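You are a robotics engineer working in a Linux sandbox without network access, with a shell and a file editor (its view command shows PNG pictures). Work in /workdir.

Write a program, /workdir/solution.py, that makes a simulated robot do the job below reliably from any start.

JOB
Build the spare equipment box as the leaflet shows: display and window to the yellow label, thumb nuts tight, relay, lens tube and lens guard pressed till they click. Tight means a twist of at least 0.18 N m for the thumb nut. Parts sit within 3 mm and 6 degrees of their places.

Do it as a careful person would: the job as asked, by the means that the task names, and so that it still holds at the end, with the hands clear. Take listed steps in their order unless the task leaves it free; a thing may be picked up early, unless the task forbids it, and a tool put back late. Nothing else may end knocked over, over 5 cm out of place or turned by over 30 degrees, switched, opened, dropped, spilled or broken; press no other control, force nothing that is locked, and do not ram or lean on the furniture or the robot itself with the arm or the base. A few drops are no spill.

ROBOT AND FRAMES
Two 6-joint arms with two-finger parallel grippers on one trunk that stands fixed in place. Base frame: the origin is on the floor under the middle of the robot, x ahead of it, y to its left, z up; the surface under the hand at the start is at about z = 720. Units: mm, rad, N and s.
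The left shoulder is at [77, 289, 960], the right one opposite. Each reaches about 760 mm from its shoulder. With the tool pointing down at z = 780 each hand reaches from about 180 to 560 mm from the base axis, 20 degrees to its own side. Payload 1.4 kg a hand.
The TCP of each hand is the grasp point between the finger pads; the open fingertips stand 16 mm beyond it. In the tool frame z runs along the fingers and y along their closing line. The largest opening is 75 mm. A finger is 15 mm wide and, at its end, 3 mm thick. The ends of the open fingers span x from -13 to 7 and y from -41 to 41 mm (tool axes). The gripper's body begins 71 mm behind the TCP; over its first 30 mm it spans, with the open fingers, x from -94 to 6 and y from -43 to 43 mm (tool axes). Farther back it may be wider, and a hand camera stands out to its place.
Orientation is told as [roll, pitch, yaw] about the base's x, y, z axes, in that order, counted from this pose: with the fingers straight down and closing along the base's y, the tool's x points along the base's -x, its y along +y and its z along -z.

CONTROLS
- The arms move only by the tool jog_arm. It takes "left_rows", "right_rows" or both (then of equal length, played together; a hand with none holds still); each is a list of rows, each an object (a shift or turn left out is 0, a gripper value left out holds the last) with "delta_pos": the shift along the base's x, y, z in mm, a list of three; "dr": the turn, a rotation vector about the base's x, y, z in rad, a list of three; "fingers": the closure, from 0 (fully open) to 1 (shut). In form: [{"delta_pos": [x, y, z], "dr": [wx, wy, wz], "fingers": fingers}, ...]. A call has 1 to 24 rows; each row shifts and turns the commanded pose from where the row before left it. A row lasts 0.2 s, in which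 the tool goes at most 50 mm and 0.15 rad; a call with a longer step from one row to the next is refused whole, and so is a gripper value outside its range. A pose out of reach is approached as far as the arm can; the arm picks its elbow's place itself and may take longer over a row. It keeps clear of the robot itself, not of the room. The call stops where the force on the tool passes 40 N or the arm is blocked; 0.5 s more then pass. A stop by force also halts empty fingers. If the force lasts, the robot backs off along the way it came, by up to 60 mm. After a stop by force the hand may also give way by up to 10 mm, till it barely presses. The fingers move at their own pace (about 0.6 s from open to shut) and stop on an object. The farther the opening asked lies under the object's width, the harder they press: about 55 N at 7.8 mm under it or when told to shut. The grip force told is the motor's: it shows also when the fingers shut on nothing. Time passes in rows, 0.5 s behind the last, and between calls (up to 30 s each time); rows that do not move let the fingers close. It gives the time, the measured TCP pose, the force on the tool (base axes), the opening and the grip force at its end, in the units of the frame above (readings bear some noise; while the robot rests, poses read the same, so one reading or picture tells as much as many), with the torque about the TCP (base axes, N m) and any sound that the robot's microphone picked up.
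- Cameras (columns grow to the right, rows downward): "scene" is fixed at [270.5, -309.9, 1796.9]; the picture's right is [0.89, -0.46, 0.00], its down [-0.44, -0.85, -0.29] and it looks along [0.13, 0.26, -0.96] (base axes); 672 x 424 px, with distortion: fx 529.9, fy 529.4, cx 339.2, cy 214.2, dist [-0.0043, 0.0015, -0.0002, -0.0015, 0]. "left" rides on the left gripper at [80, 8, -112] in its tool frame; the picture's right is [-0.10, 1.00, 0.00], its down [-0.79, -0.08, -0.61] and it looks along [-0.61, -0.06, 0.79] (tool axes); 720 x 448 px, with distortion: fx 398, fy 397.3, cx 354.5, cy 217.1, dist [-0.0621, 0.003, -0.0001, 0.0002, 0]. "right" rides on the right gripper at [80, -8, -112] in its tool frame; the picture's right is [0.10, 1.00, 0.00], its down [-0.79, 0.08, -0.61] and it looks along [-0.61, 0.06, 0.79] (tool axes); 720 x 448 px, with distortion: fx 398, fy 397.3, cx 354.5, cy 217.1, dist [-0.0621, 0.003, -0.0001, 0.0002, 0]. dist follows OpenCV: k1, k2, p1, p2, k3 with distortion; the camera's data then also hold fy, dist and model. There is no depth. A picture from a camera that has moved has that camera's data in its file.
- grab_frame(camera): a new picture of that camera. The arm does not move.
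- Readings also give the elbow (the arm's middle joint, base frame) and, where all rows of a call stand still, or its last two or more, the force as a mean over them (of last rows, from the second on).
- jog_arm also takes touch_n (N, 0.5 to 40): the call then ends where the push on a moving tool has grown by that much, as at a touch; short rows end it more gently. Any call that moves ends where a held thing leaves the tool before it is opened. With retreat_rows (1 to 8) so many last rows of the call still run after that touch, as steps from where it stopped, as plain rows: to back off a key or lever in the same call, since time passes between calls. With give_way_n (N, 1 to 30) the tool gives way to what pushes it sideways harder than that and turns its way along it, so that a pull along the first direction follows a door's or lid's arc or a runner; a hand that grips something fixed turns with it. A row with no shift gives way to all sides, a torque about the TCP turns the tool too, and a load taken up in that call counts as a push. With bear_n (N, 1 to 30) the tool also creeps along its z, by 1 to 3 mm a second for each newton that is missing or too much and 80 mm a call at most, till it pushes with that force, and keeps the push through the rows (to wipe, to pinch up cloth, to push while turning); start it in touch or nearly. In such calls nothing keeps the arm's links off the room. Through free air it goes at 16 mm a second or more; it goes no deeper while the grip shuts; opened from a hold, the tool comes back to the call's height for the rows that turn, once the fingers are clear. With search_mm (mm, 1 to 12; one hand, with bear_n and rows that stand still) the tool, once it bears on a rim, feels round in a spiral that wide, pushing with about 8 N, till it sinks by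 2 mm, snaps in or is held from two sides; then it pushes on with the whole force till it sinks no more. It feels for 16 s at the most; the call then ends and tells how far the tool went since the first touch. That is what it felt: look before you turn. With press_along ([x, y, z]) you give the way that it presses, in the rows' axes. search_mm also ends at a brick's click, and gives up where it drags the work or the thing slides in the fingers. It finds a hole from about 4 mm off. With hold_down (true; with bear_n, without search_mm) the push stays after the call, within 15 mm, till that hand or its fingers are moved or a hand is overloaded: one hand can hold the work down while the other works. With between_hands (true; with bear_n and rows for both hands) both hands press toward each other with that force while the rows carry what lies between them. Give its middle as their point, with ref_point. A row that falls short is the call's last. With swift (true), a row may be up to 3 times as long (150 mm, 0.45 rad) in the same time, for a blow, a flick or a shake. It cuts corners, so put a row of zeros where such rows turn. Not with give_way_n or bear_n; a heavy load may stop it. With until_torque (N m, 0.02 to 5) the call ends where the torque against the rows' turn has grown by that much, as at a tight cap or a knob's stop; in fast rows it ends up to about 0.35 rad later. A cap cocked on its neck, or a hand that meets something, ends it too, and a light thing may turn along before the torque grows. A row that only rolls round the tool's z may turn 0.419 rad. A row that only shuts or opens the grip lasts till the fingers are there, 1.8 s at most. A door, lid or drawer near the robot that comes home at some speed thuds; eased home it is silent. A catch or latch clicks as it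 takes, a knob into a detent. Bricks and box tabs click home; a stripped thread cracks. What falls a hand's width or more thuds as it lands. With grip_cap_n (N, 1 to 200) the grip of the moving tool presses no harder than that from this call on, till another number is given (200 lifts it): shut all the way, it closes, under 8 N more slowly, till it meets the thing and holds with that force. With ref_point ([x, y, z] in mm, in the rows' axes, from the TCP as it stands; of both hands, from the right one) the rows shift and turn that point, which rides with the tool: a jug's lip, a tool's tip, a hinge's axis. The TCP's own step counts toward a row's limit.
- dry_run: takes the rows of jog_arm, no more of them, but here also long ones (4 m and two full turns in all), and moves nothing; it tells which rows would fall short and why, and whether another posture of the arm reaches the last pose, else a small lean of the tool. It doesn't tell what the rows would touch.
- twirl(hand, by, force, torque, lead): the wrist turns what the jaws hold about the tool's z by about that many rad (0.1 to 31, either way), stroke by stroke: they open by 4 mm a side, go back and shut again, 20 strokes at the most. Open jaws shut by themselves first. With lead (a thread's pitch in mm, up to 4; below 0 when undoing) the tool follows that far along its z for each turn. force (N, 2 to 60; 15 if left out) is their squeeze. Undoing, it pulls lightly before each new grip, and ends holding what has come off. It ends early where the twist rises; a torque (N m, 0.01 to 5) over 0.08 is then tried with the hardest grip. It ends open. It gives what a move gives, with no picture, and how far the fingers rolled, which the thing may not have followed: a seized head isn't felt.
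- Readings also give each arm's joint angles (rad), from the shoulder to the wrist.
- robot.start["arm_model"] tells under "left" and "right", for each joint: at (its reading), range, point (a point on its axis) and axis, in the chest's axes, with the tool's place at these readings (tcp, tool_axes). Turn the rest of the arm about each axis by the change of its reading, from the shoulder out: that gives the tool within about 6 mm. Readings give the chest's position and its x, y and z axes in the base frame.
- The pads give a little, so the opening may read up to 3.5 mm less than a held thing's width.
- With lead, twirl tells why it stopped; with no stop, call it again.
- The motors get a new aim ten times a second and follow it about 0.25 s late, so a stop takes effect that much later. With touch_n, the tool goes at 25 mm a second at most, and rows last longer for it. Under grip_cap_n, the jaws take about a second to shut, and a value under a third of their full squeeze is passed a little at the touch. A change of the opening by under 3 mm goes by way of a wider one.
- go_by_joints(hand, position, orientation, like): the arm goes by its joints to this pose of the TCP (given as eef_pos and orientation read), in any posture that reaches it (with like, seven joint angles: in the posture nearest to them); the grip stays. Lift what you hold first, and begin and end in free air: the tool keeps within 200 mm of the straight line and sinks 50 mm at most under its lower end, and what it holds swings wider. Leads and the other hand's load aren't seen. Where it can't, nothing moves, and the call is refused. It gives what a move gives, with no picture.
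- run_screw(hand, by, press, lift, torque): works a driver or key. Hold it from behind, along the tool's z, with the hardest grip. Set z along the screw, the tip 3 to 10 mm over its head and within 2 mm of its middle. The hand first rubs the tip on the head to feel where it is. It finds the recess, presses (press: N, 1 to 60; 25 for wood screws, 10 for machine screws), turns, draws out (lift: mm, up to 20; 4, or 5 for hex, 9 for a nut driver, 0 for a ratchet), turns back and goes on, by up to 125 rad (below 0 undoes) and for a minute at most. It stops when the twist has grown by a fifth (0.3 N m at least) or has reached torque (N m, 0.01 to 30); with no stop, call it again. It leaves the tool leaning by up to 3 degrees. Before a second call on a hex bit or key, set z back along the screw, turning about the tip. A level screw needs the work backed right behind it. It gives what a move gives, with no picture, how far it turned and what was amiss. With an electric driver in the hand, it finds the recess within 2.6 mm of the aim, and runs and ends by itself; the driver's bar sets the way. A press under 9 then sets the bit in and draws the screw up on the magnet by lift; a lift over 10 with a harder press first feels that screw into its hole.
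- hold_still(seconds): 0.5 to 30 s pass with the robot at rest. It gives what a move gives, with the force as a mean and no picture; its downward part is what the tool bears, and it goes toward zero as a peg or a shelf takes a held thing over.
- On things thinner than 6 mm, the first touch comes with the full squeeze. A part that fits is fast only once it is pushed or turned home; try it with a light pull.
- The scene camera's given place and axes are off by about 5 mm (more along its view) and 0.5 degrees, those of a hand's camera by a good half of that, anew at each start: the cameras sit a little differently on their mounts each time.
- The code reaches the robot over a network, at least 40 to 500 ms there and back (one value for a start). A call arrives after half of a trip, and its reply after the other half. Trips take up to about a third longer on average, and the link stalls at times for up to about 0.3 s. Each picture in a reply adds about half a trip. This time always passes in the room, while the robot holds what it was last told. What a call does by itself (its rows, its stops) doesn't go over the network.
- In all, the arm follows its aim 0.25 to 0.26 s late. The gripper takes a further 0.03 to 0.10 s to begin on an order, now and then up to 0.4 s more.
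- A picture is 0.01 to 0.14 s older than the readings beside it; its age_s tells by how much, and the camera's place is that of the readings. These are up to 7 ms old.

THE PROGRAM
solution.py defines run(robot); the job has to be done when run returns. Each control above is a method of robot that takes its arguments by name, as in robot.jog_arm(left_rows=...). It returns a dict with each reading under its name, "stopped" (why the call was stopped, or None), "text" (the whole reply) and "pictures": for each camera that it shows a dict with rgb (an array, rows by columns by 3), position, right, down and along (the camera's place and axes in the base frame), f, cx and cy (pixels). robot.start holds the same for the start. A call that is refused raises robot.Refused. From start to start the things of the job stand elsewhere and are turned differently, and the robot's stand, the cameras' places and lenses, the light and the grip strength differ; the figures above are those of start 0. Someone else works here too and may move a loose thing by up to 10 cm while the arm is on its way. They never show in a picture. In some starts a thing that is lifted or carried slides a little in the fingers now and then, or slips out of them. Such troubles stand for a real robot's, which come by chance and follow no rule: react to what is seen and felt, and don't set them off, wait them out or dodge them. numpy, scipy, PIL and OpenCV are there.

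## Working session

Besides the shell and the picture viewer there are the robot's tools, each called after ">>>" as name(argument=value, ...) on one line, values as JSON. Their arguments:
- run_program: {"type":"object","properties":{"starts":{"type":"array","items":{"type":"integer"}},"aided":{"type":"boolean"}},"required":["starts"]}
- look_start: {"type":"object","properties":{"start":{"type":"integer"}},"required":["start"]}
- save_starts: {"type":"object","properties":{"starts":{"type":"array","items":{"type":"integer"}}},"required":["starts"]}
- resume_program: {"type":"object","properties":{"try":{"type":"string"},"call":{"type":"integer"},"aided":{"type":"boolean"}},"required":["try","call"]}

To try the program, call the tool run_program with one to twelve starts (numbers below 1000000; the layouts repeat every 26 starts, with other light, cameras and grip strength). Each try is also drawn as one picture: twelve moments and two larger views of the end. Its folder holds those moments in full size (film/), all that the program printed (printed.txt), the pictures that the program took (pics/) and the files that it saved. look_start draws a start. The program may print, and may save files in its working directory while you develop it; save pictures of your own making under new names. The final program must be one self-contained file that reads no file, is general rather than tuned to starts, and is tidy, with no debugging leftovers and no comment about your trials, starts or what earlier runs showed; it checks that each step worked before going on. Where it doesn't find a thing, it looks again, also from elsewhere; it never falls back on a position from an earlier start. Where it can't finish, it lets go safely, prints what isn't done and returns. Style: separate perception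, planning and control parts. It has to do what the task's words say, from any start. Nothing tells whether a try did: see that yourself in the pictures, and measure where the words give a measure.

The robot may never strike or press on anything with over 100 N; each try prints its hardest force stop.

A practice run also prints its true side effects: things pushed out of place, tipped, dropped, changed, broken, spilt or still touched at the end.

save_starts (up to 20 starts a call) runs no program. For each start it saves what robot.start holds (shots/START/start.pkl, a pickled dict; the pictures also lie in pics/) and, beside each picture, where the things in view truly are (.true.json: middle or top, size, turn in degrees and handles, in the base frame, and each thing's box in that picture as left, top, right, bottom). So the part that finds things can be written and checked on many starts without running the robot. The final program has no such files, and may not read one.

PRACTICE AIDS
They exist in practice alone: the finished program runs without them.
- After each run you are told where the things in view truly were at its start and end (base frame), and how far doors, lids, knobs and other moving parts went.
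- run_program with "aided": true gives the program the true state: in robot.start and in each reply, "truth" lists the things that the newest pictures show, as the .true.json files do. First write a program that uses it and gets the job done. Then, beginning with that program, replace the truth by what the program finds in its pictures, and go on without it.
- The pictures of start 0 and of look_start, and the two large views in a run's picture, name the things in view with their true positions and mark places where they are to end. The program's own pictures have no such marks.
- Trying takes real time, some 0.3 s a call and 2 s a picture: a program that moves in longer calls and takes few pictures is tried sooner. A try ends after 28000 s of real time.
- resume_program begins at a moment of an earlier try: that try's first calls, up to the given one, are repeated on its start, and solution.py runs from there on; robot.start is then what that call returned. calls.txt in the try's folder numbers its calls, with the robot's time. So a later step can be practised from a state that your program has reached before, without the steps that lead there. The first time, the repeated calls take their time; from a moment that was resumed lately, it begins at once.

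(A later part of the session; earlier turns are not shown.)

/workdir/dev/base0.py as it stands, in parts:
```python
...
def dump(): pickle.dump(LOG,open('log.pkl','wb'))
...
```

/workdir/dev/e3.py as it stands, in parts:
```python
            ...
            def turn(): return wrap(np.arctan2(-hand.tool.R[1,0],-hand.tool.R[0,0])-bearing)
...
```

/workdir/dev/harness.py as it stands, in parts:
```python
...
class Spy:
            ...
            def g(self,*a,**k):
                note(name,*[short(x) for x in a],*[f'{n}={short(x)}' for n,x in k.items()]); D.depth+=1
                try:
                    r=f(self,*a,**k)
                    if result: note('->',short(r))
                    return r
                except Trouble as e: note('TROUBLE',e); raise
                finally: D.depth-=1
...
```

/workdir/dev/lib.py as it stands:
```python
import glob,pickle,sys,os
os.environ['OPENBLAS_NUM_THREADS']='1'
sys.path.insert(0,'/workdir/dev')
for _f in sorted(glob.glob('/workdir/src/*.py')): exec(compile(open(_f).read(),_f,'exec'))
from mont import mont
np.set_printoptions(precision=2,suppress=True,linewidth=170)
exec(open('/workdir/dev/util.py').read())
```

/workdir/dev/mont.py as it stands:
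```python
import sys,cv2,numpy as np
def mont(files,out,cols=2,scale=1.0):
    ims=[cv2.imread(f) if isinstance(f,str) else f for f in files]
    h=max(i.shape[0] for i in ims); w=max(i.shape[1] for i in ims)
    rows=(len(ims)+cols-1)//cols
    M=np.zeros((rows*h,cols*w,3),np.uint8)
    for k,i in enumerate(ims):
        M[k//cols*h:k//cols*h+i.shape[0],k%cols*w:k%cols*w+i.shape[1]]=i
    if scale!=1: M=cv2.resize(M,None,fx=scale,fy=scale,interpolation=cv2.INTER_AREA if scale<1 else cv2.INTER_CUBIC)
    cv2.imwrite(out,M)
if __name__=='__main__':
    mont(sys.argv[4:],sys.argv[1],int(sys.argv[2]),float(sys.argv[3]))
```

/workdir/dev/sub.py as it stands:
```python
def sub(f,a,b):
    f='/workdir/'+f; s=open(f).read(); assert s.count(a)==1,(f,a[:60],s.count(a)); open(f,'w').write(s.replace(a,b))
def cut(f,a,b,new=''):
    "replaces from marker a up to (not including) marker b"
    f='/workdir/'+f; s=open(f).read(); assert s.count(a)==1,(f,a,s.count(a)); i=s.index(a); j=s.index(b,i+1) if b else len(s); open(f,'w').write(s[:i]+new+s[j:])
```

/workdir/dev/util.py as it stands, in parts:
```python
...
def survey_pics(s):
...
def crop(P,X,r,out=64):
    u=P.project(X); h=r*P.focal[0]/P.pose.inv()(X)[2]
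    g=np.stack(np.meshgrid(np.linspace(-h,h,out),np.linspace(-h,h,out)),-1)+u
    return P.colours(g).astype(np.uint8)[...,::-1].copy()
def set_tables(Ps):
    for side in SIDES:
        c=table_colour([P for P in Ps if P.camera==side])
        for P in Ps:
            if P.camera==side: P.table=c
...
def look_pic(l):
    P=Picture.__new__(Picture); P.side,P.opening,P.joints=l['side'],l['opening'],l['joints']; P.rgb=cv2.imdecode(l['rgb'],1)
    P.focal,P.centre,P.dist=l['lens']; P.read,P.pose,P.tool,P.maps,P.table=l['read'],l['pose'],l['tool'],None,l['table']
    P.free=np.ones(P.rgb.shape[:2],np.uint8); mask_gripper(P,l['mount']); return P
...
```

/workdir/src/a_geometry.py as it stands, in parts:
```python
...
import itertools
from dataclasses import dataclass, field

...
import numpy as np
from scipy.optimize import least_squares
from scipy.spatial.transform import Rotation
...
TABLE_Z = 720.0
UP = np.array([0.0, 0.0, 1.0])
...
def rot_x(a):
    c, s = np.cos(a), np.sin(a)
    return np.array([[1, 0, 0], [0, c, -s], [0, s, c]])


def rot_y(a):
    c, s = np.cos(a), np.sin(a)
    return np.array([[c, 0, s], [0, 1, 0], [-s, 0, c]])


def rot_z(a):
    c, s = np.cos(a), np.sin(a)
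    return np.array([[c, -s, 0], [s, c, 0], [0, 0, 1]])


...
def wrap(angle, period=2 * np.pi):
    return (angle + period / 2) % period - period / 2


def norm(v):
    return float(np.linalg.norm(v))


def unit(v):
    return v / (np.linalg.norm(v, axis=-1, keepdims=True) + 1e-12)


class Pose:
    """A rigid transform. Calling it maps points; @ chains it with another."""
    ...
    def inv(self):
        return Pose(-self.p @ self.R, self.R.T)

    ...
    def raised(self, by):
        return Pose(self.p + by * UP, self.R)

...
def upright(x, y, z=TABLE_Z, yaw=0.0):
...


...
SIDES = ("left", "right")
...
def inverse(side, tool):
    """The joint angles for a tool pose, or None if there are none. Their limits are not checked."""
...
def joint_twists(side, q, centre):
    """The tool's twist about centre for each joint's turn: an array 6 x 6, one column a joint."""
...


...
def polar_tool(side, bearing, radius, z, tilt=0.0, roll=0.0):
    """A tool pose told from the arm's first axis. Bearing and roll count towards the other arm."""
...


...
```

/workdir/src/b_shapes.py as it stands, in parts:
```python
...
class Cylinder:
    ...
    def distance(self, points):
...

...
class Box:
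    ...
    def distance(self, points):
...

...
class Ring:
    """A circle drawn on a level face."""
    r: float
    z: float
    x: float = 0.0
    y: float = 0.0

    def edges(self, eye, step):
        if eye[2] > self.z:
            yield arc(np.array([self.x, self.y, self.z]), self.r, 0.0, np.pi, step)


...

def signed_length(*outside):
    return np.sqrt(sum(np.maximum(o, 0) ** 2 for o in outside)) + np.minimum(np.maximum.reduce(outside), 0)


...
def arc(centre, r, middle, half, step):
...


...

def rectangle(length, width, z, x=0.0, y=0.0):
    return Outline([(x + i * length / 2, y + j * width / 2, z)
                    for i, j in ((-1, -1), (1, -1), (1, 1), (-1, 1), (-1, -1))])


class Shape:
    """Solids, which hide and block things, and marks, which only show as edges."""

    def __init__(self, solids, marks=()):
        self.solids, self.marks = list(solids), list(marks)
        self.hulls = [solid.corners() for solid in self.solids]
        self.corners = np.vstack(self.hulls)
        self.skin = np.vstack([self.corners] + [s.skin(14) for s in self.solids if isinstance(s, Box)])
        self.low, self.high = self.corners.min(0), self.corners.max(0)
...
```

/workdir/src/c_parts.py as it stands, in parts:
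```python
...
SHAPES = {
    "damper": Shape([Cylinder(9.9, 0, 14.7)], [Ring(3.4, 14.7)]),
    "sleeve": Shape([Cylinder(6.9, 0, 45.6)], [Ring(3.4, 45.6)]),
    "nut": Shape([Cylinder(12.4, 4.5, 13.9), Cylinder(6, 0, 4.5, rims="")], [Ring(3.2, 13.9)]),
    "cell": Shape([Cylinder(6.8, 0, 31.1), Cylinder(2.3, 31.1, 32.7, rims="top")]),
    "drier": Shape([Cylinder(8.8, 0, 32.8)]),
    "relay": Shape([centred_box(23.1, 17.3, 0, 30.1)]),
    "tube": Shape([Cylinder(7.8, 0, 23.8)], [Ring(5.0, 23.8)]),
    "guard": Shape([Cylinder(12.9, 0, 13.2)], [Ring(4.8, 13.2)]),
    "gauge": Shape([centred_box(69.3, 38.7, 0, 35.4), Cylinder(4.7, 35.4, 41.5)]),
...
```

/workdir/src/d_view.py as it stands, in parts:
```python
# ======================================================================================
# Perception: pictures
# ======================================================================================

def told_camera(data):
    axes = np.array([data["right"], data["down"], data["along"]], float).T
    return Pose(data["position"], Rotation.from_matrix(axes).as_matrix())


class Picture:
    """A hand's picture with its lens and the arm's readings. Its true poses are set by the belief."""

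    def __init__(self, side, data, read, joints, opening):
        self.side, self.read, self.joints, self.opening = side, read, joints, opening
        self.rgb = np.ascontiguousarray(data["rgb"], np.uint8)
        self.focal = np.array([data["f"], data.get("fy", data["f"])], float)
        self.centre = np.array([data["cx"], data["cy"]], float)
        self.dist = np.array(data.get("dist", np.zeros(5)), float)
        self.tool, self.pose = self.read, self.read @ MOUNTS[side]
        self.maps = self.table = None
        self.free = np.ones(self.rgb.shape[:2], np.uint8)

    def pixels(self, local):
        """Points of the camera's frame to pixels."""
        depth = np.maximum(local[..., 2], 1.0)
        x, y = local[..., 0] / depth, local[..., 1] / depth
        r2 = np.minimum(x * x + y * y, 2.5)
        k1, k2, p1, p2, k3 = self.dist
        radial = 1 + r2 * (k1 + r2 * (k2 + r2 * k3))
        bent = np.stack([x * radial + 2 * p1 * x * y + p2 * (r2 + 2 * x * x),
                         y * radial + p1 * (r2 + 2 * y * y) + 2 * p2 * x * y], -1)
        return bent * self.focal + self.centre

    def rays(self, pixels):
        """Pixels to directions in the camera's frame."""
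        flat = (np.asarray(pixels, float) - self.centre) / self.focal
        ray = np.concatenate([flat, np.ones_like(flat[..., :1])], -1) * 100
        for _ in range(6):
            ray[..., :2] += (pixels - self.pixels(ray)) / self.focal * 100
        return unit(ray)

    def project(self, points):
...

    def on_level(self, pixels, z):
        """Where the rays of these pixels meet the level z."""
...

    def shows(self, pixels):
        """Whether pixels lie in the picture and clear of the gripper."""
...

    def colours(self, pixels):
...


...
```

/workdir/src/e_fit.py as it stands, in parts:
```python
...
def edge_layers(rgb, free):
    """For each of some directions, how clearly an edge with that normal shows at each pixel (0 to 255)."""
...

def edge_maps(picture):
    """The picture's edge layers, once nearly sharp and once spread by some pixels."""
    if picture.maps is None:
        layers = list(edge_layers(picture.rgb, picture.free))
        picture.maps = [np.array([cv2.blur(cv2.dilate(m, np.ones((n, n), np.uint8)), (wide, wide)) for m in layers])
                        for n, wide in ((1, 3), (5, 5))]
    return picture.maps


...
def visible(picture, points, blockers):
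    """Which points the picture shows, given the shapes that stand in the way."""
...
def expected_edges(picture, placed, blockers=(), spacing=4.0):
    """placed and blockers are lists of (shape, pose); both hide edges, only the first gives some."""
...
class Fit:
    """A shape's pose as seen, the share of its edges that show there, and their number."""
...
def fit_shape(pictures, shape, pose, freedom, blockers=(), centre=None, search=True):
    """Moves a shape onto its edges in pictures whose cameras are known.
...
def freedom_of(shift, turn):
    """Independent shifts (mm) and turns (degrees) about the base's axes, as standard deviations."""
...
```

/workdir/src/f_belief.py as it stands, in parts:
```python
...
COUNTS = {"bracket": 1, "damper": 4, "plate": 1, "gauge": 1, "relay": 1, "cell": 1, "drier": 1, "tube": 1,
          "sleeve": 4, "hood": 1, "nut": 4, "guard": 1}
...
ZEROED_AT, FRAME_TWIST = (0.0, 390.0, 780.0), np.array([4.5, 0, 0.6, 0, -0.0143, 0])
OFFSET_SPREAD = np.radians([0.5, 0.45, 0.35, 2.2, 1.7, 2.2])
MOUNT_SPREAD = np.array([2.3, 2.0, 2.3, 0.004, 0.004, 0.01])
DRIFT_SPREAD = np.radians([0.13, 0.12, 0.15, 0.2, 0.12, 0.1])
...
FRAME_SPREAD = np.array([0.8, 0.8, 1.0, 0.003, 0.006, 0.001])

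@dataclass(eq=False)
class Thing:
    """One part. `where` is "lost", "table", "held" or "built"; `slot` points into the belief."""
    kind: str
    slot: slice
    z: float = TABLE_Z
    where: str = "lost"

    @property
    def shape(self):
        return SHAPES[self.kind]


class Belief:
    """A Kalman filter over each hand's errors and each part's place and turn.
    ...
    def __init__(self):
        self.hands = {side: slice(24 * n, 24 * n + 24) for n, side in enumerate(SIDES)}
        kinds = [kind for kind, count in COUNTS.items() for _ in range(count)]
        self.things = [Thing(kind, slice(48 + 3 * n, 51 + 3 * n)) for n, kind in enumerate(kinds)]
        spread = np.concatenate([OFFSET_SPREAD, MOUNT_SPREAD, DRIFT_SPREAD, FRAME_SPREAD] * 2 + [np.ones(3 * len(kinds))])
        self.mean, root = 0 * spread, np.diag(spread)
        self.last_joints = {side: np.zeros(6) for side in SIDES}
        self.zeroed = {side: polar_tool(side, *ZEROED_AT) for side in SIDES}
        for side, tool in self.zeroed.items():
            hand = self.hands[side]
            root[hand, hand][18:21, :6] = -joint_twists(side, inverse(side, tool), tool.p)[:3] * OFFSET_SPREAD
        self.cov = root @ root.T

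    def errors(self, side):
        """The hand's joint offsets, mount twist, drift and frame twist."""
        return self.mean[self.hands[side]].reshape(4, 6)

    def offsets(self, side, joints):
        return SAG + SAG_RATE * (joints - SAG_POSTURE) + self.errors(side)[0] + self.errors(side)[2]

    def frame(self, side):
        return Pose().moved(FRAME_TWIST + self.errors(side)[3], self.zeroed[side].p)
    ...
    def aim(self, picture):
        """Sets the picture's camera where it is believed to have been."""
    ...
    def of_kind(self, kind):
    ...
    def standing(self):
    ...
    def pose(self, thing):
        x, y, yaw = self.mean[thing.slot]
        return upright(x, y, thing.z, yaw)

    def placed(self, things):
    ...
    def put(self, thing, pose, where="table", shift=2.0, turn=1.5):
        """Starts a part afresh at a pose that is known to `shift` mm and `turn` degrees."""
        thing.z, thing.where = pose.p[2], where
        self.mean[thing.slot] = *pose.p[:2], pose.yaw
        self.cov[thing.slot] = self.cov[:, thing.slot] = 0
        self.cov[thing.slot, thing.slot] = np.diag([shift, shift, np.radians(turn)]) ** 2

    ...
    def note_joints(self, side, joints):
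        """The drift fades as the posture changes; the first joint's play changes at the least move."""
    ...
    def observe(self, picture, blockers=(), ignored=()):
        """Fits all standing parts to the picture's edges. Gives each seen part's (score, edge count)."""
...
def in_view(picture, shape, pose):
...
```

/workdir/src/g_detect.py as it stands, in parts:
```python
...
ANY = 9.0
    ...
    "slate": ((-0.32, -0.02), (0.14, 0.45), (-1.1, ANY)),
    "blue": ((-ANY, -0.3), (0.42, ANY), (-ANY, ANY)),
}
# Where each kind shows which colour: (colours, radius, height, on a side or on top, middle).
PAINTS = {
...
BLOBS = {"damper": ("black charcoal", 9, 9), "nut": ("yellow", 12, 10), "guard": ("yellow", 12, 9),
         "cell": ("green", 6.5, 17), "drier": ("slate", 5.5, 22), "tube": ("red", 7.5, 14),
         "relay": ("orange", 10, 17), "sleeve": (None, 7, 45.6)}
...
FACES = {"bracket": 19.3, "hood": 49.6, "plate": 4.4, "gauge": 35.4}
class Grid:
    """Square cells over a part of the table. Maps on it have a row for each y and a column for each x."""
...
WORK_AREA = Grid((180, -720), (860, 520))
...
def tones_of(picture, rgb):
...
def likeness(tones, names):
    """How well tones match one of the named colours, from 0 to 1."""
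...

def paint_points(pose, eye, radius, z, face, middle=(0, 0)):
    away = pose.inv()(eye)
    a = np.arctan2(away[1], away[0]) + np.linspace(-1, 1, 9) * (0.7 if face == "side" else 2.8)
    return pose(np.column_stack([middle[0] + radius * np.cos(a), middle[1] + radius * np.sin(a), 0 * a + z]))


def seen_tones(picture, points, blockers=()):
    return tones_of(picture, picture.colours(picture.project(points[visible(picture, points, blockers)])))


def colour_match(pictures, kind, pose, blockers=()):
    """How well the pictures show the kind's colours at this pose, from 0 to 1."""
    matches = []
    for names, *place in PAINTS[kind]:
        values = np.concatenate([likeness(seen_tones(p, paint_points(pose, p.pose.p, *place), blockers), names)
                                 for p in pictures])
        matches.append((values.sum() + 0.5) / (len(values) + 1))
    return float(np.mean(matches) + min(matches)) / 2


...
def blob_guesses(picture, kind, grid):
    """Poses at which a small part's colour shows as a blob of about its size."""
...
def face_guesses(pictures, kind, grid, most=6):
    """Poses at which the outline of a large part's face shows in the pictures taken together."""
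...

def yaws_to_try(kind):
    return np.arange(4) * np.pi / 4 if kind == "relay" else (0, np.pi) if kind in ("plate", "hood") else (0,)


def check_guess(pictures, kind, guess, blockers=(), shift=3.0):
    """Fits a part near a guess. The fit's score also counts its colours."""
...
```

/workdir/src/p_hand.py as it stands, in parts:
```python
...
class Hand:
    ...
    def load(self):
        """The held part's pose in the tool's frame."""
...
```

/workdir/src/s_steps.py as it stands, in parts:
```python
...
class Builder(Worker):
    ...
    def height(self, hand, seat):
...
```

View /tmp/a.png

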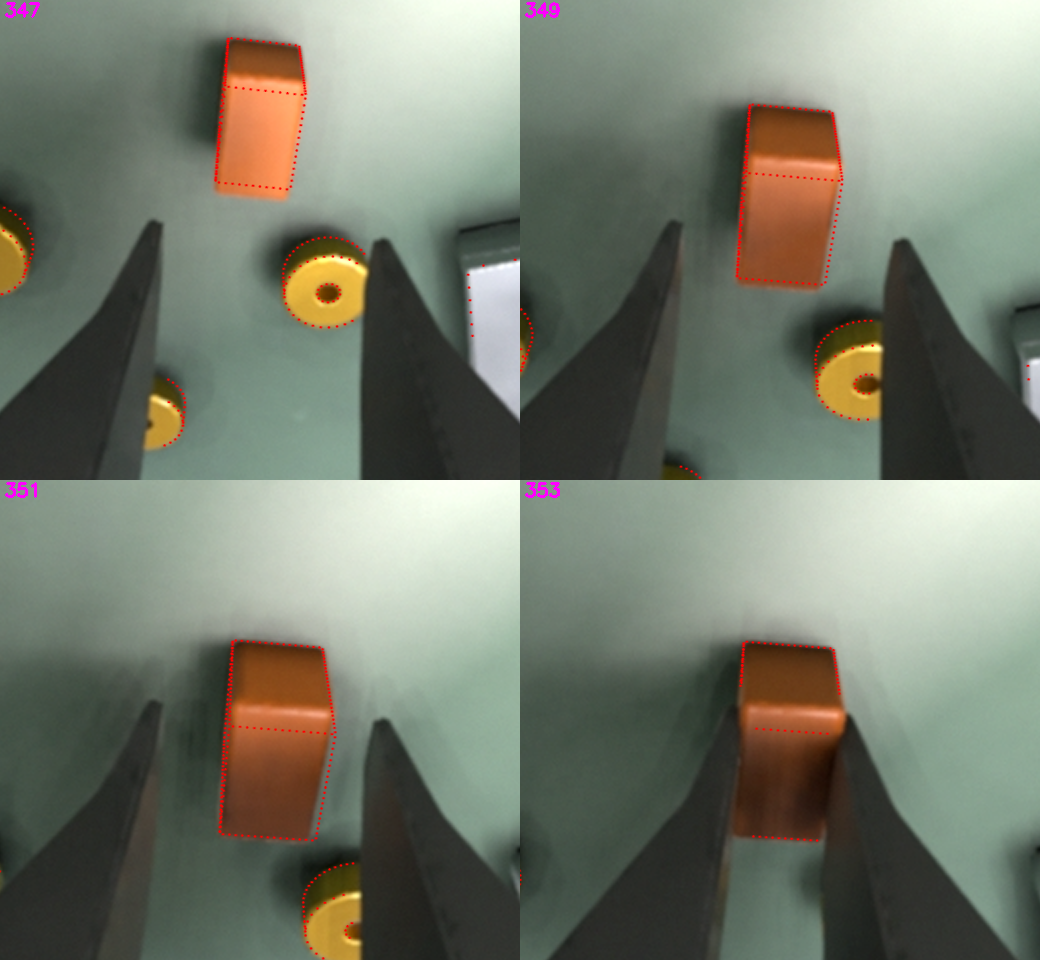

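```bash
cd /workdir && python - <<'E'
import sys; sys.path.insert(0,'dev')
from sub import *
sub('src/b_shapes.py','''    """A circle drawn on a level face."""''','''    """A circle drawn on a level face; at the height 0, on the underside."""''')
sub('src/b_shapes.py','''        if eye[2] > self.z:
            yield arc(np.array([self.x''','''        if eye[2] > self.z if self.z else eye[2] < 0:
            yield arc(np.array([self.x''')
cut('src/b_shapes.py','@dataclass\nclass Outline','def signed_length')
cut('src/b_shapes.py','def rectangle(','class Shape:')
sub('src/c_parts.py','[Ring(3.4, 14.7)]','[Ring(3.4, 14.7), Ring(3.4, 0)]')
sub('src/c_parts.py','[Ring(3.4, 45.6)]','[Ring(3.4, 45.6), Ring(3.4, 0)]')
sub('src/c_parts.py','[Ring(3.2, 13.9)]','[Ring(3.2, 13.9), Ring(6, 0), Ring(3.2, 0)]')
sub('src/c_parts.py','[Ring(5.0, 23.8)]','[Ring(5.0, 23.8), Ring(5.0, 0)]')
sub('src/c_parts.py','[Ring(4.8, 13.2)]','[Ring(4.8, 13.2), Ring(8.3, 0)]')
open('src/c_parts.py','a').write('''
# The ways in which a part can lie when it is not upright: its top towards x or y, or downwards.
TOP_X, TOP_Y, TOP_DOWN = rot_y(np.pi / 2), rot_x(-np.pi / 2), rot_x(np.pi)
LIES = {"damper": [TOP_X], "sleeve": [TOP_X], "cell": [TOP_X], "drier": [TOP_X, TOP_DOWN], "tube": [TOP_X, TOP_DOWN],
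        "nut": [TOP_X, TOP_DOWN], "guard": [TOP_X, TOP_DOWN], "relay": [TOP_X, TOP_Y, TOP_DOWN],
        "gauge": [TOP_X, TOP_Y, TOP_Y.T], "plate": [], "hood": [], "bracket": []}


def resting(kind, turn, place):
    """The pose of a part that is turned so and rests with its middle over this place."""
    shape = SHAPES[kind]
    return Pose(place - np.array([*(turn @ shape.middle)[:2], (shape.corners @ turn[2]).min()]), turn)


def footing(kind, pose):
    """The place under a part's middle, at the height of its lowest point."""
    return np.array([*pose(SHAPES[kind].middle)[:2], pose(SHAPES[kind].corners)[:, 2].min()])


''')
sub('src/f_belief.py','''    z: float = TABLE_Z
    where: str = "lost"
''','''    z: float = TABLE_Z
    where: str = "lost"
    lie: np.ndarray = None
''')
sub('src/f_belief.py','''`slot` points into the belief."""''','''`slot` points into the belief.

    `lie` is its turn from upright if it has toppled."""''')
sub('src/f_belief.py','''        return upright(x, y, thing.z, yaw)
''','''        return Pose((x, y, thing.z), rot_z(yaw) if thing.lie is None else rot_z(yaw) @ thing.lie)
''')
sub('src/f_belief.py','''        thing.z, thing.where = pose.p[2], where
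        self.mean[thing.slot] = *pose.p[:2], pose.yaw
''','''        thing.z, thing.where, thing.lie = pose.p[2], where, pose.R if pose.lean > 0.7 else None
        self.mean[thing.slot] = *pose.p[:2], pose.yaw if thing.lie is None else 0.0
''')
sub('src/f_belief.py','''        spread = np.concatenate([OFFSET_SPREAD, MOUNT_SPREAD, DRIFT_SPREAD, FRAME_SPREAD] * 2 + [np.ones(3 * len(kinds))])
        self.mean, root = 0 * spread, np.diag(spread)
        self.last_joints = {side: np.zeros(6) for side in SIDES}
        self.zeroed = {side: polar_tool(side, *ZEROED_AT) for side in SIDES}
        for side, tool in self.zeroed.items():
            hand = self.hands[side]
            root[hand, hand][18:21, :6] = -joint_twists(side, inverse(side, tool), tool.p)[:3] * OFFSET_SPREAD
        self.cov = root @ root.T
''','''        self.last_joints = {side: np.zeros(6) for side in SIDES}
        self.zeroed = {side: polar_tool(side, *ZEROED_AT) for side in SIDES}
        self.mean = np.zeros(48 + 3 * len(kinds))
        self.doubt(dict.fromkeys(SIDES, 1.0), 1.0)

    def doubt(self, shares, shift):
        """Keeps the values, but allows each hand this share of its whole spread and each part this shift."""
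        root = np.diag(np.concatenate([OFFSET_SPREAD, MOUNT_SPREAD, DRIFT_SPREAD, FRAME_SPREAD] * 2
                                      + [(shift, shift, shift / 150)] * len(self.things)))
        for side, tool in self.zeroed.items():
            hand = self.hands[side]
            root[hand, hand][18:21, :6] = -joint_twists(side, inverse(side, tool), tool.p)[:3] * OFFSET_SPREAD
            root[hand] *= shares[side]
        self.cov = root @ root.T
''')
sub('src/e_fit.py','''def edge_maps(picture):
    """The picture's edge layers, once nearly sharp and once spread by some pixels."""
    if picture.maps is None:
        layers = list(edge_layers(picture.rgb, picture.free))
        picture.maps = [np.array([cv2.blur(cv2.dilate(m, np.ones((n, n), np.uint8)), (wide, wide)) for m in layers])
                        for n, wide in ((1, 3), (5, 5))]
    return picture.maps
''','''@functools.lru_cache(3)
def edge_maps(picture):
    """The picture's edge layers, once nearly sharp and once spread by some pixels."""
    layers = list(edge_layers(picture.rgb, picture.free))
    return [np.array([cv2.blur(cv2.dilate(m, np.ones((n, n), np.uint8)), (wide, wide)) for m in layers])
            for n, wide in ((1, 3), (5, 5))]
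''')
sub('src/d_view.py','self.maps = self.table = None','self.table = None')
sub('src/g_detect.py','''    "blue": ((-ANY, -0.3), (0.42, ANY), (-ANY, ANY)),
''','''    "blue": ((-ANY, -0.3), (0.42, ANY), (-ANY, ANY)),
    "table": ((-0.13, 0.085), (-0.13, 0.085), (-1.1, 0.9)),
''')
cut('src/g_detect.py','def paint_points','def seen_tones','''def paint_points(pose, eye, radius, z, face, middle=(0, 0)):
    """Points on a ring of a part's side or top, as far as it faces the eye."""
    away = pose.inv()(eye)
    a = np.arctan2(away[1], away[0]) + np.linspace(-1, 1, 9) * (0.7 if face == "side" else 2.8)
    points = pose(np.column_stack([middle[0] + radius * np.cos(a), middle[1] + radius * np.sin(a), 0 * a + z]))
    return points if face == "side" or away[2] > z + 0.2 * norm(away) else points[:0]


''')
sub('src/g_detect.py','''        matches.append((values.sum() + 0.5) / (len(values) + 1))
    return float(np.mean(matches) + min(matches)) / 2''','''        if len(values):
            matches.append((values.sum() + 0.5) / (len(values) + 1))
    return float(np.mean(matches) + min(matches)) / 2 if matches else 0.5''')
cut('src/g_detect.py','def yaws_to_try',None,'''def check_guess(pictures, kind, guess, blockers=()):
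    """Fits a part near a guessed pose. The fit's score also counts its colours."""
    shape = SHAPES[kind]
    pictures = [p for p in pictures if in_view(p, shape, guess)]
    if not pictures or colour_match(pictures, kind, guess, blockers) < 0.15:
        return Fit(guess)
    freedom = freedom_of((3, 3, 0), (0, 0, 3)) if kind in FACES else freedom_of(3, (0, 0, 12))
    fit = fit_shape(pictures, shape, guess, freedom, blockers, search=kind in FACES)
    rise = fit.pose.p[2] - guess.p[2]
    return Fit(fit.pose.raised(-rise * (rise < 4)), fit.score * colour_match(pictures, kind, fit.pose, blockers), fit.count)


def distinct(items, place_of, distance):
    """Those items that lie farther than the distance from all kept before them."""
    kept = []
    for item in items:
        if all(norm(place_of(item)[:2] - place_of(other)[:2]) > distance for other in kept):
            kept.append(item)
    return kept


def ranked(fits, kind):
    fits = sorted((fit for fit in fits if fit.count), key=lambda fit: -fit.weight)
    return distinct(fits, lambda fit: footing(kind, fit.pose), 10)


def find(pictures, kind, grid=WORK_AREA, blockers=()):
    """All places that look like an upright part of this kind on the table, the likeliest first."""
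    if kind in FACES:
        guesses = face_guesses(pictures, kind, grid)
    else:
        guesses = distinct([g for picture in pictures for g in blob_guesses(picture, kind, grid)], lambda g: g.p, 4)
    yaws = np.arange(6) * np.pi / 6 if kind == "relay" else (0, np.pi) if kind in ("plate", "hood") else (0,)
    return ranked((check_guess(pictures, kind, g @ Pose(R=rot_z(yaw)), blockers) for g in guesses for yaw in yaws), kind)


''')
open('src/h_survey.py','w').write('''# ======================================================================================
# Perception: the whole table
# ======================================================================================

FOUND = 0.3
# The marks on the front sides: their colours, half their width, their y, their least and greatest height.
FRONTS = {"bracket": ("yellow", 28, -52.4, 7, 14), "gauge": ("black charcoal", 15, -19.4, 17, 27)}


def overall(scores):
    """How well a whole picture agreed with the belief."""
    return sum(score * count for score, count in scores.values()) / (sum(count for _, count in scores.values()) + 20)


def find_bracket(pictures):
    """The picture in which the bracket shows best while the cameras are only roughly known, and its fit there."""
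    best = None, Fit(Pose())
    for picture in pictures:
        centre = picture.on_level(picture.centre - (0, 60), TABLE_Z)[:2]
        for guess in face_guesses([picture], "bracket", Grid(centre - 330, centre + 330, 3.0), 3):
            if colour_match([picture], "bracket", guess) > 0.2:
                fit = fit_shape([picture], SHAPES["bracket"], guess, freedom_of((4, 4, 6), (1.5, 1.5, 2)))
                best = max(best, (picture, fit), key=lambda entry: entry[1].weight * (entry[1].count > 150))
        if best[1].weight > 0.62:
            break
    return best


def calibrate(belief, pictures, first=None):
    """Learns from those pictures that agree with the parts known so far, and gives them."""
    def shown(picture):
        belief.aim(picture)
        return np.inf if picture is first else len(expected_edges(picture, belief.placed(belief.standing())))

    used = []
    for picture in 2 * sorted(pictures, key=shown, reverse=True):
        if picture not in used:
            belief.note_joints(picture.side, picture.joints)
            kept = belief.mean.copy(), belief.cov.copy()
            if overall(belief.observe(picture)) > 0.4:
                used.append(picture)
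            else:
                belief.mean, belief.cov = kept
                belief.aim(picture)
    return used


def name_parts(belief, pictures, kinds):
    """Finds the lost parts of these kinds. A place that looks like two kinds goes to the one that it suits better."""
    lost, known = [t for t in belief.things if t.where == "lost" and t.kind in kinds], belief.placed(belief.standing())
    fits = {kind: [fit for fit in find(pictures, kind, blockers=known) if fit.weight > FOUND
                   and all(shape.distance(pose.inv()(fit.pose.p + 2 * UP)) > 2 for shape, pose in known)]
            for kind in {thing.kind for thing in lost}}
    places = distinct([fit.pose.p for found in fits.values() for fit in found], lambda place: place, 10)
    table = [[next((fit for fit in fits[thing.kind] if norm(fit.pose.p[:2] - place[:2]) <= 10), Fit(None))
              for place in places] for thing in lost]
    weights = np.reshape([[fit.weight for fit in row] for row in table], (len(lost), len(places)))
    for row, column in zip(*linear_sum_assignment(weights, maximize=True)):
        if weights[row, column] > 0:
            belief.put(lost[row], table[row][column].pose)


def map_table(belief, pictures):
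    """Works out the hands' errors and the parts' places together. Gives whether the bracket was found."""
    first, fit = find_bracket(pictures)
    if fit.weight < 0.4:
        return False
    belief.put(belief.of_kind("bracket")[0], upright(*fit.pose.p[:2], yaw=fit.pose.yaw), shift=25, turn=4)
    own, shares = [p for p in pictures if p.side == first.side], {side: 0.4 if side == first.side else 1.0 for side in SIDES}
    calibrate(belief, own, first)
    belief.doubt(shares, 3.0)
    calibrate(belief, own, first)
    name_parts(belief, own, FACES)
    calibrate(belief, pictures)
    for kinds in (FACES, BLOBS, COUNTS):
        if any(thing.where == "lost" and thing.kind in kinds for thing in belief.things):
            name_parts(belief, pictures, kinds)
            belief.doubt(dict.fromkeys(SIDES, 0.4), 2.0)
            calibrate(belief, pictures)
    return True


def front_evidence(pictures, kind, pose, blockers):
    """Above 0 if the front's mark shows on the side where this pose has it, below 0 if it belongs on the other."""
    names, half, y, low, high = FRONTS[kind]
    mark, total = np.array([(x, y, z) for x in np.linspace(-half, half, 7) for z in np.linspace(low, high, 3)]), 0.0
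    for picture, (sign, turned) in itertools.product(pictures, ((1, pose), (-1, pose @ Pose(R=rot_z(np.pi))))):
        eye = turned.inv()(picture.pose.p) - mark.mean(0)
        pixels = (high - low) * picture.focal[0] * -eye[1] / (eye @ eye)
        if pixels > 1.5:
            values = likeness(seen_tones(picture, turned(mark), blockers), names)
            total += sign * min(pixels / 4, 1) * (2 * values - 0.8).sum() / len(mark)
    return total


def table_mask(picture, placed):
    """1 where the picture shows the bare table or a known part, 0 elsewhere."""
    mask = (likeness(tones_of(picture, cv2.blur(picture.rgb, (3, 3))), "table") > 0.5).astype(np.uint8)
    for shape, pose in placed:
        for hull in shape.hulls if in_view(picture, shape, pose) else ():
            outline = cv2.convexHull(np.round(picture.project(pose(hull))).astype(np.int32))
            cv2.fillConvexPoly(mask, outline, 1)
            cv2.polylines(mask, [outline], True, 1, 7)
    return mask


def clutter_heights(pictures, placed, grid):
    """How high other things stand on each cell: up to the first level through which the table shows.

    What no picture shows is taken to be of middling height."""
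    levels = np.array([0, 12, 22, 35, 50, 70, 100, 140, 200, 280], np.float32)
    clear, shown = np.zeros((2, len(levels), *grid.size[::-1]), np.uint8)
    for picture in pictures:
        mask = table_mask(picture, placed)
        for n, level in enumerate(levels):
            pixels, free = grid.pixels(picture, TABLE_Z + level)
            shown[n] += free
            clear[n] += free * cv2.remap(mask, pixels, None, cv2.INTER_NEAREST)
    empty = (clear > 0.2 * shown) | ((shown == 0) & (levels[:, None, None] >= 70))
    empty[-1] = True
    return cv2.morphologyEx(levels[empty.argmax(0)], cv2.MORPH_OPEN, np.ones((2, 2), np.uint8))


''')
sub('src/a_geometry.py','from scipy.optimize import least_squares','from scipy.optimize import linear_sum_assignment')
sub('src/a_geometry.py','from dataclasses import dataclass, field','from dataclasses import dataclass')
sub('dev/util.py','P.read,P.pose,P.tool,P.maps,P.table=l[\'read\'],l[\'pose\'],l[\'tool\'],None,l[\'table\']','P.read,P.pose,P.tool,P.table=l[\'read\'],l[\'pose\'],l[\'tool\'],l[\'table\']')
E
cat > dev/s1.py <<'E'
exec(open('/workdir/dev/lib.py').read()); import time
_cal=calibrate; LOG=[]
def calibrate(B,Ps,first=None):
    u=_cal(B,Ps,first); LOG.append(f'{len(u)}/{len(B.standing())}@{time.process_time()-t0:.0f}'); return u
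for s in map(int,sys.argv[1:]):
    st,_,Ps,T,S=survey_pics(s); B=Belief(); t0=time.process_time(); LOG.clear()
    for P in Ps: B.aim(P)
    set_tables(Ps)
    order=[10,6,8,0,9,7,11,1,5,3,4,2]; Q=[Ps[k+o] for k in order for o in (12,0)]
    ok=map_table(B,Q); errs=[]; bad=[]; left=list(B.standing())
    for k,p in T:
        c=[t for t in left if t.kind==k]; t=min(c,key=lambda t:norm(B.pose(t).p-p.p)) if c else None
        if t and norm(B.pose(t).p-p.p)<12:
            left.remove(t); errs.append(B.pose(t).p-p.p); q=B.pose(t)
            if k in FRONTS:
                ev=front_evidence(Ps,k,q,B.placed([x for x in B.standing() if x is not t])); LOG.append(f'{k[0]}{ev*np.sign(np.cos(q.yaw-p.yaw)):+.1f}')
                if ev<0: B.mean[t.slot][2]+=np.pi
            elif k in('plate','hood','relay') and abs(wrap(q.yaw-p.yaw,np.pi if k=='relay' else 2*np.pi))>0.15: bad.append(f'YAW {k}')
            if abs(errs[-1][2])>2: bad.append(f'Z {k} {errs[-1][2]:.0f}')
        else: bad.append(f'MISS {k}{p.p.round()}')
    e=np.array(errs)[:,:2]
    print(s,ok,' '.join(LOG),'mean',e.mean(0).round(1),'max %.1f'%np.linalg.norm(e-e.mean(0),axis=1).max(),bad,'lost',[t.kind for t in B.things if t.where=='lost'],'extra',[(t.kind,*map(int,B.pose(t).p[:2])) for t in left],flush=True)
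    pickle.dump(([(P.pose.p,P.pose.R) for P in Ps],B.mean,[(t.kind,t.where,t.z) for t in B.things]),open(f'dev/cache/map{s}.pkl','wb'))
E
python dev/s1.py 28 35 > /tmp/o1 & python dev/s1.py 40 41 > /tmp/o2; wait; cat /tmp/o1 /tmp/o2
```

```text
28 True 9/1@17 9/1@18 22/3@35 23/4@41 23/20@112 23/20@122 b+6.9 g-5.7 mean [ 1. -0.] max 3.0 ['MISS drier[404.  46. 720.]'] lost ['drier'] extra [('guard', 439, 187)]
35 True 10/1@3 10/1@3 21/4@17 21/20@85 21/20@96 b+8.1 g+3.7 mean [-0.6  0.3] max 0.6 ['MISS drier[368. 116. 720.]'] lost ['drier'] extra [('relay', 592, -440), ('tube', 426, -4), ('guard', 360, -22)]
40 True 8/1@2 8/1@3 22/4@18 22/20@106 22/20@118 b+10.6 g-8.6 mean [ 1.1 -1.5] max 1.7 ['MISS drier[372. 246. 720.]'] lost ['drier'] extra [('relay', 637, -100), ('tube', 309, 20), ('nut', 591, -344), ('nut', 432, -153), ('guard', 407, -273)]
41 True 10/1@2 10/1@3 21/4@18 21/19@96 21/19@125 b+6.8 g-3.1 mean [ 0.1 -0.2] max 1.2 ['MISS sleeve[487.  69. 728.]', 'MISS drier[ 432. -133.  720.]'] lost ['drier', 'sleeve'] extra [('relay', 655, -169), ('tube', 354, -135), ('nut', 604, -403), ('nut', 467, -441), ('guard', 639, -73)]
```

```bash
cd /workdir && cat >> dev/util.py <<'E'
def mapped(s):
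    st,_,Ps,T,S=survey_pics(s); B=Belief(); poses,B.mean,th=pickle.load(open(f'/workdir/dev/cache/map{s}.pkl','rb'))
    for P in Ps: B.aim(P)
    set_tables(Ps)
    for P,(p,R) in zip(Ps,poses): P.pose=Pose(p,R)
    for t,(k,w,z) in zip(B.things,th): t.where,t.z=w,z
    return B,Ps,T
E
python - <<'E'
exec(open('/workdir/dev/lib.py').read()); import time
ims=[]
for s in (28,35,40,41):
    B,Ps,T=mapped(s); p=[p for k,p in T if k=='drier'][0]; known=B.placed([t for t in B.standing() if t.kind in FACES])
    gs=[g for P in Ps for g in blob_guesses(P,'drier',WORK_AREA)]
    print(s,len(gs),[(g.p-p.p)[:2].round().tolist() for g in gs if norm(g.p-p.p)<20])
    f=check_guess(Ps,'drier',p,known); print(f.score,f.count,colour_match(Ps,'drier',p,known))
    ims+=[crop(P,p.p+15*UP,30,110) for P in Ps if visible(P,p.p[None]+15*UP,()).all()][:6]
    g=[p for k,p in T if k=='gauge'][0]
    V=[P for P in Ps if visible(P,g.p[None]+15*UP,()).all()]
    V.sort(key=lambda P:unit(g.inv()(P.pose.p))[1]); 
    for P in V[:3]+V[-3:]:
        im=crop(P,g.p+15*UP,55,110); cv2.putText(im,'%.2f'%unit(g.inv()(P.pose.p))[1],(2,12),0,0.45,(0,0,255),1); ims.append(im)
mont([cv2.convertScaleAbs(i,alpha=1.4) for i in ims],'/tmp/a.png',12)
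import cProfile,pstats
pr=cProfile.Profile(); pr.enable()
for k in BLOBS: t=time.process_time(); f=find(Ps,k,blockers=known); print(k,round(time.process_time()-t,1),[round(x.weight,2) for x in f[:7]],len(f))
pr.disable(); pstats.Stats(pr).sort_stats('cumtime').print_stats(14)
E
```

```text
28 46 [[-10.0, 6.0], [-8.0, 8.0], [4.0, 12.0], [-6.0, -12.0], [-4.0, -12.0], [-6.0, -12.0]]
0.7186975100701194 285 0.9175242185592651
35 56 [[-10.0, 4.0], [-8.0, 8.0], [4.0, 10.0], [-6.0, -12.0], [-4.0, -12.0], [-4.0, -12.0]]
0.7392531165619483 260 0.9660263061523438
40 60 [[-8.0, 2.0], [-8.0, 6.0], [8.0, 4.0], [0.0, -14.0], [-2.0, -16.0], [-2.0, -16.0]]
0.7379414075981274 215 0.8122720718383789
41 46 [[-6.0, 13.0], [-6.0, 11.0], [0.0, 13.0], [-8.0, 11.0], [-12.0, -3.0], [-10.0, -7.0], [-6.0, -9.0], [2.0, -11.0], [-8.0, 9.0]]
0.6804366032842099 362 0.9714244604110718
damper 26.1 [0.79, 0.69, 0.68, 0.67, 0.19, 0.13, 0.12] 66
nut 10.2 [0.67, 0.66, 0.58, 0.54, 0.49, 0.2, 0.16] 24
guard 8.2 [0.85, 0.48, 0.47, 0.44, 0.39, 0.14, 0.09] 17
cell 3.1 [0.67, 0.09, 0.06, 0.02] 4
drier 5.3 [0.04, 0.04, 0.04, 0.03, 0.03, 0.02, 0.01] 7
tube 1.7 [0.67, 0.07, 0.07, 0.04] 4
relay 15.4 [0.23, 0.12, 0.11, 0.09, 0.08, 0.07, 0.05] 7
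sleeve 19.3 [0.74, 0.73, 0.66, 0.29, 0.26, 0.25, 0.2] 95
         17016997 function calls (16948723 primitive calls) in 90.729 seconds

   Ordered by: cumulative time
   List reduced from 218 to 14 due to restriction <14>

   ncalls  tottime  percall  cumtime  percall filename:lineno(function)
        8    0.003    0.000   90.738   11.342 /workdir/src/g_detect.py:196(find)
        8    0.000    0.000   79.151    9.894 /workdir/src/g_detect.py:191(ranked)
53034/200    0.112    0.000   78.556    0.393 {built-in method builtins.sorted}
      382    0.002    0.000   78.554    0.206 /workdir/src/g_detect.py:192(<genexpr>)
      606    0.011    0.000   78.553    0.130 /workdir/src/g_detect.py:203(<genexpr>)
      598    0.043    0.000   78.513    0.131 /workdir/src/g_detect.py:170(check_guess)
      390    0.664    0.002   53.205    0.136 /workdir/src/e_fit.py:152(fit_shape)
    15440    1.381    0.000   32.337    0.002 /workdir/src/e_fit.py:71(expected_edges)
      988    0.213    0.000   24.045    0.024 /workdir/src/g_detect.py:105(colour_match)
    35985    4.258    0.000   23.920    0.001 /workdir/src/e_fit.py:58(visible)
    20545    0.341    0.000   18.116    0.001 /workdir/src/g_detect.py:101(seen_tones)
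    15440    0.427    0.000   12.936    0.001 /workdir/src/b_shapes.py:129(edges)
   144514    9.926    0.000   12.589    0.000 /workdir/src/d_view.py:23(pixels)
      192    0.742    0.004   11.076    0.058 /workdir/src/g_detect.py:130(blob_guesses)
```

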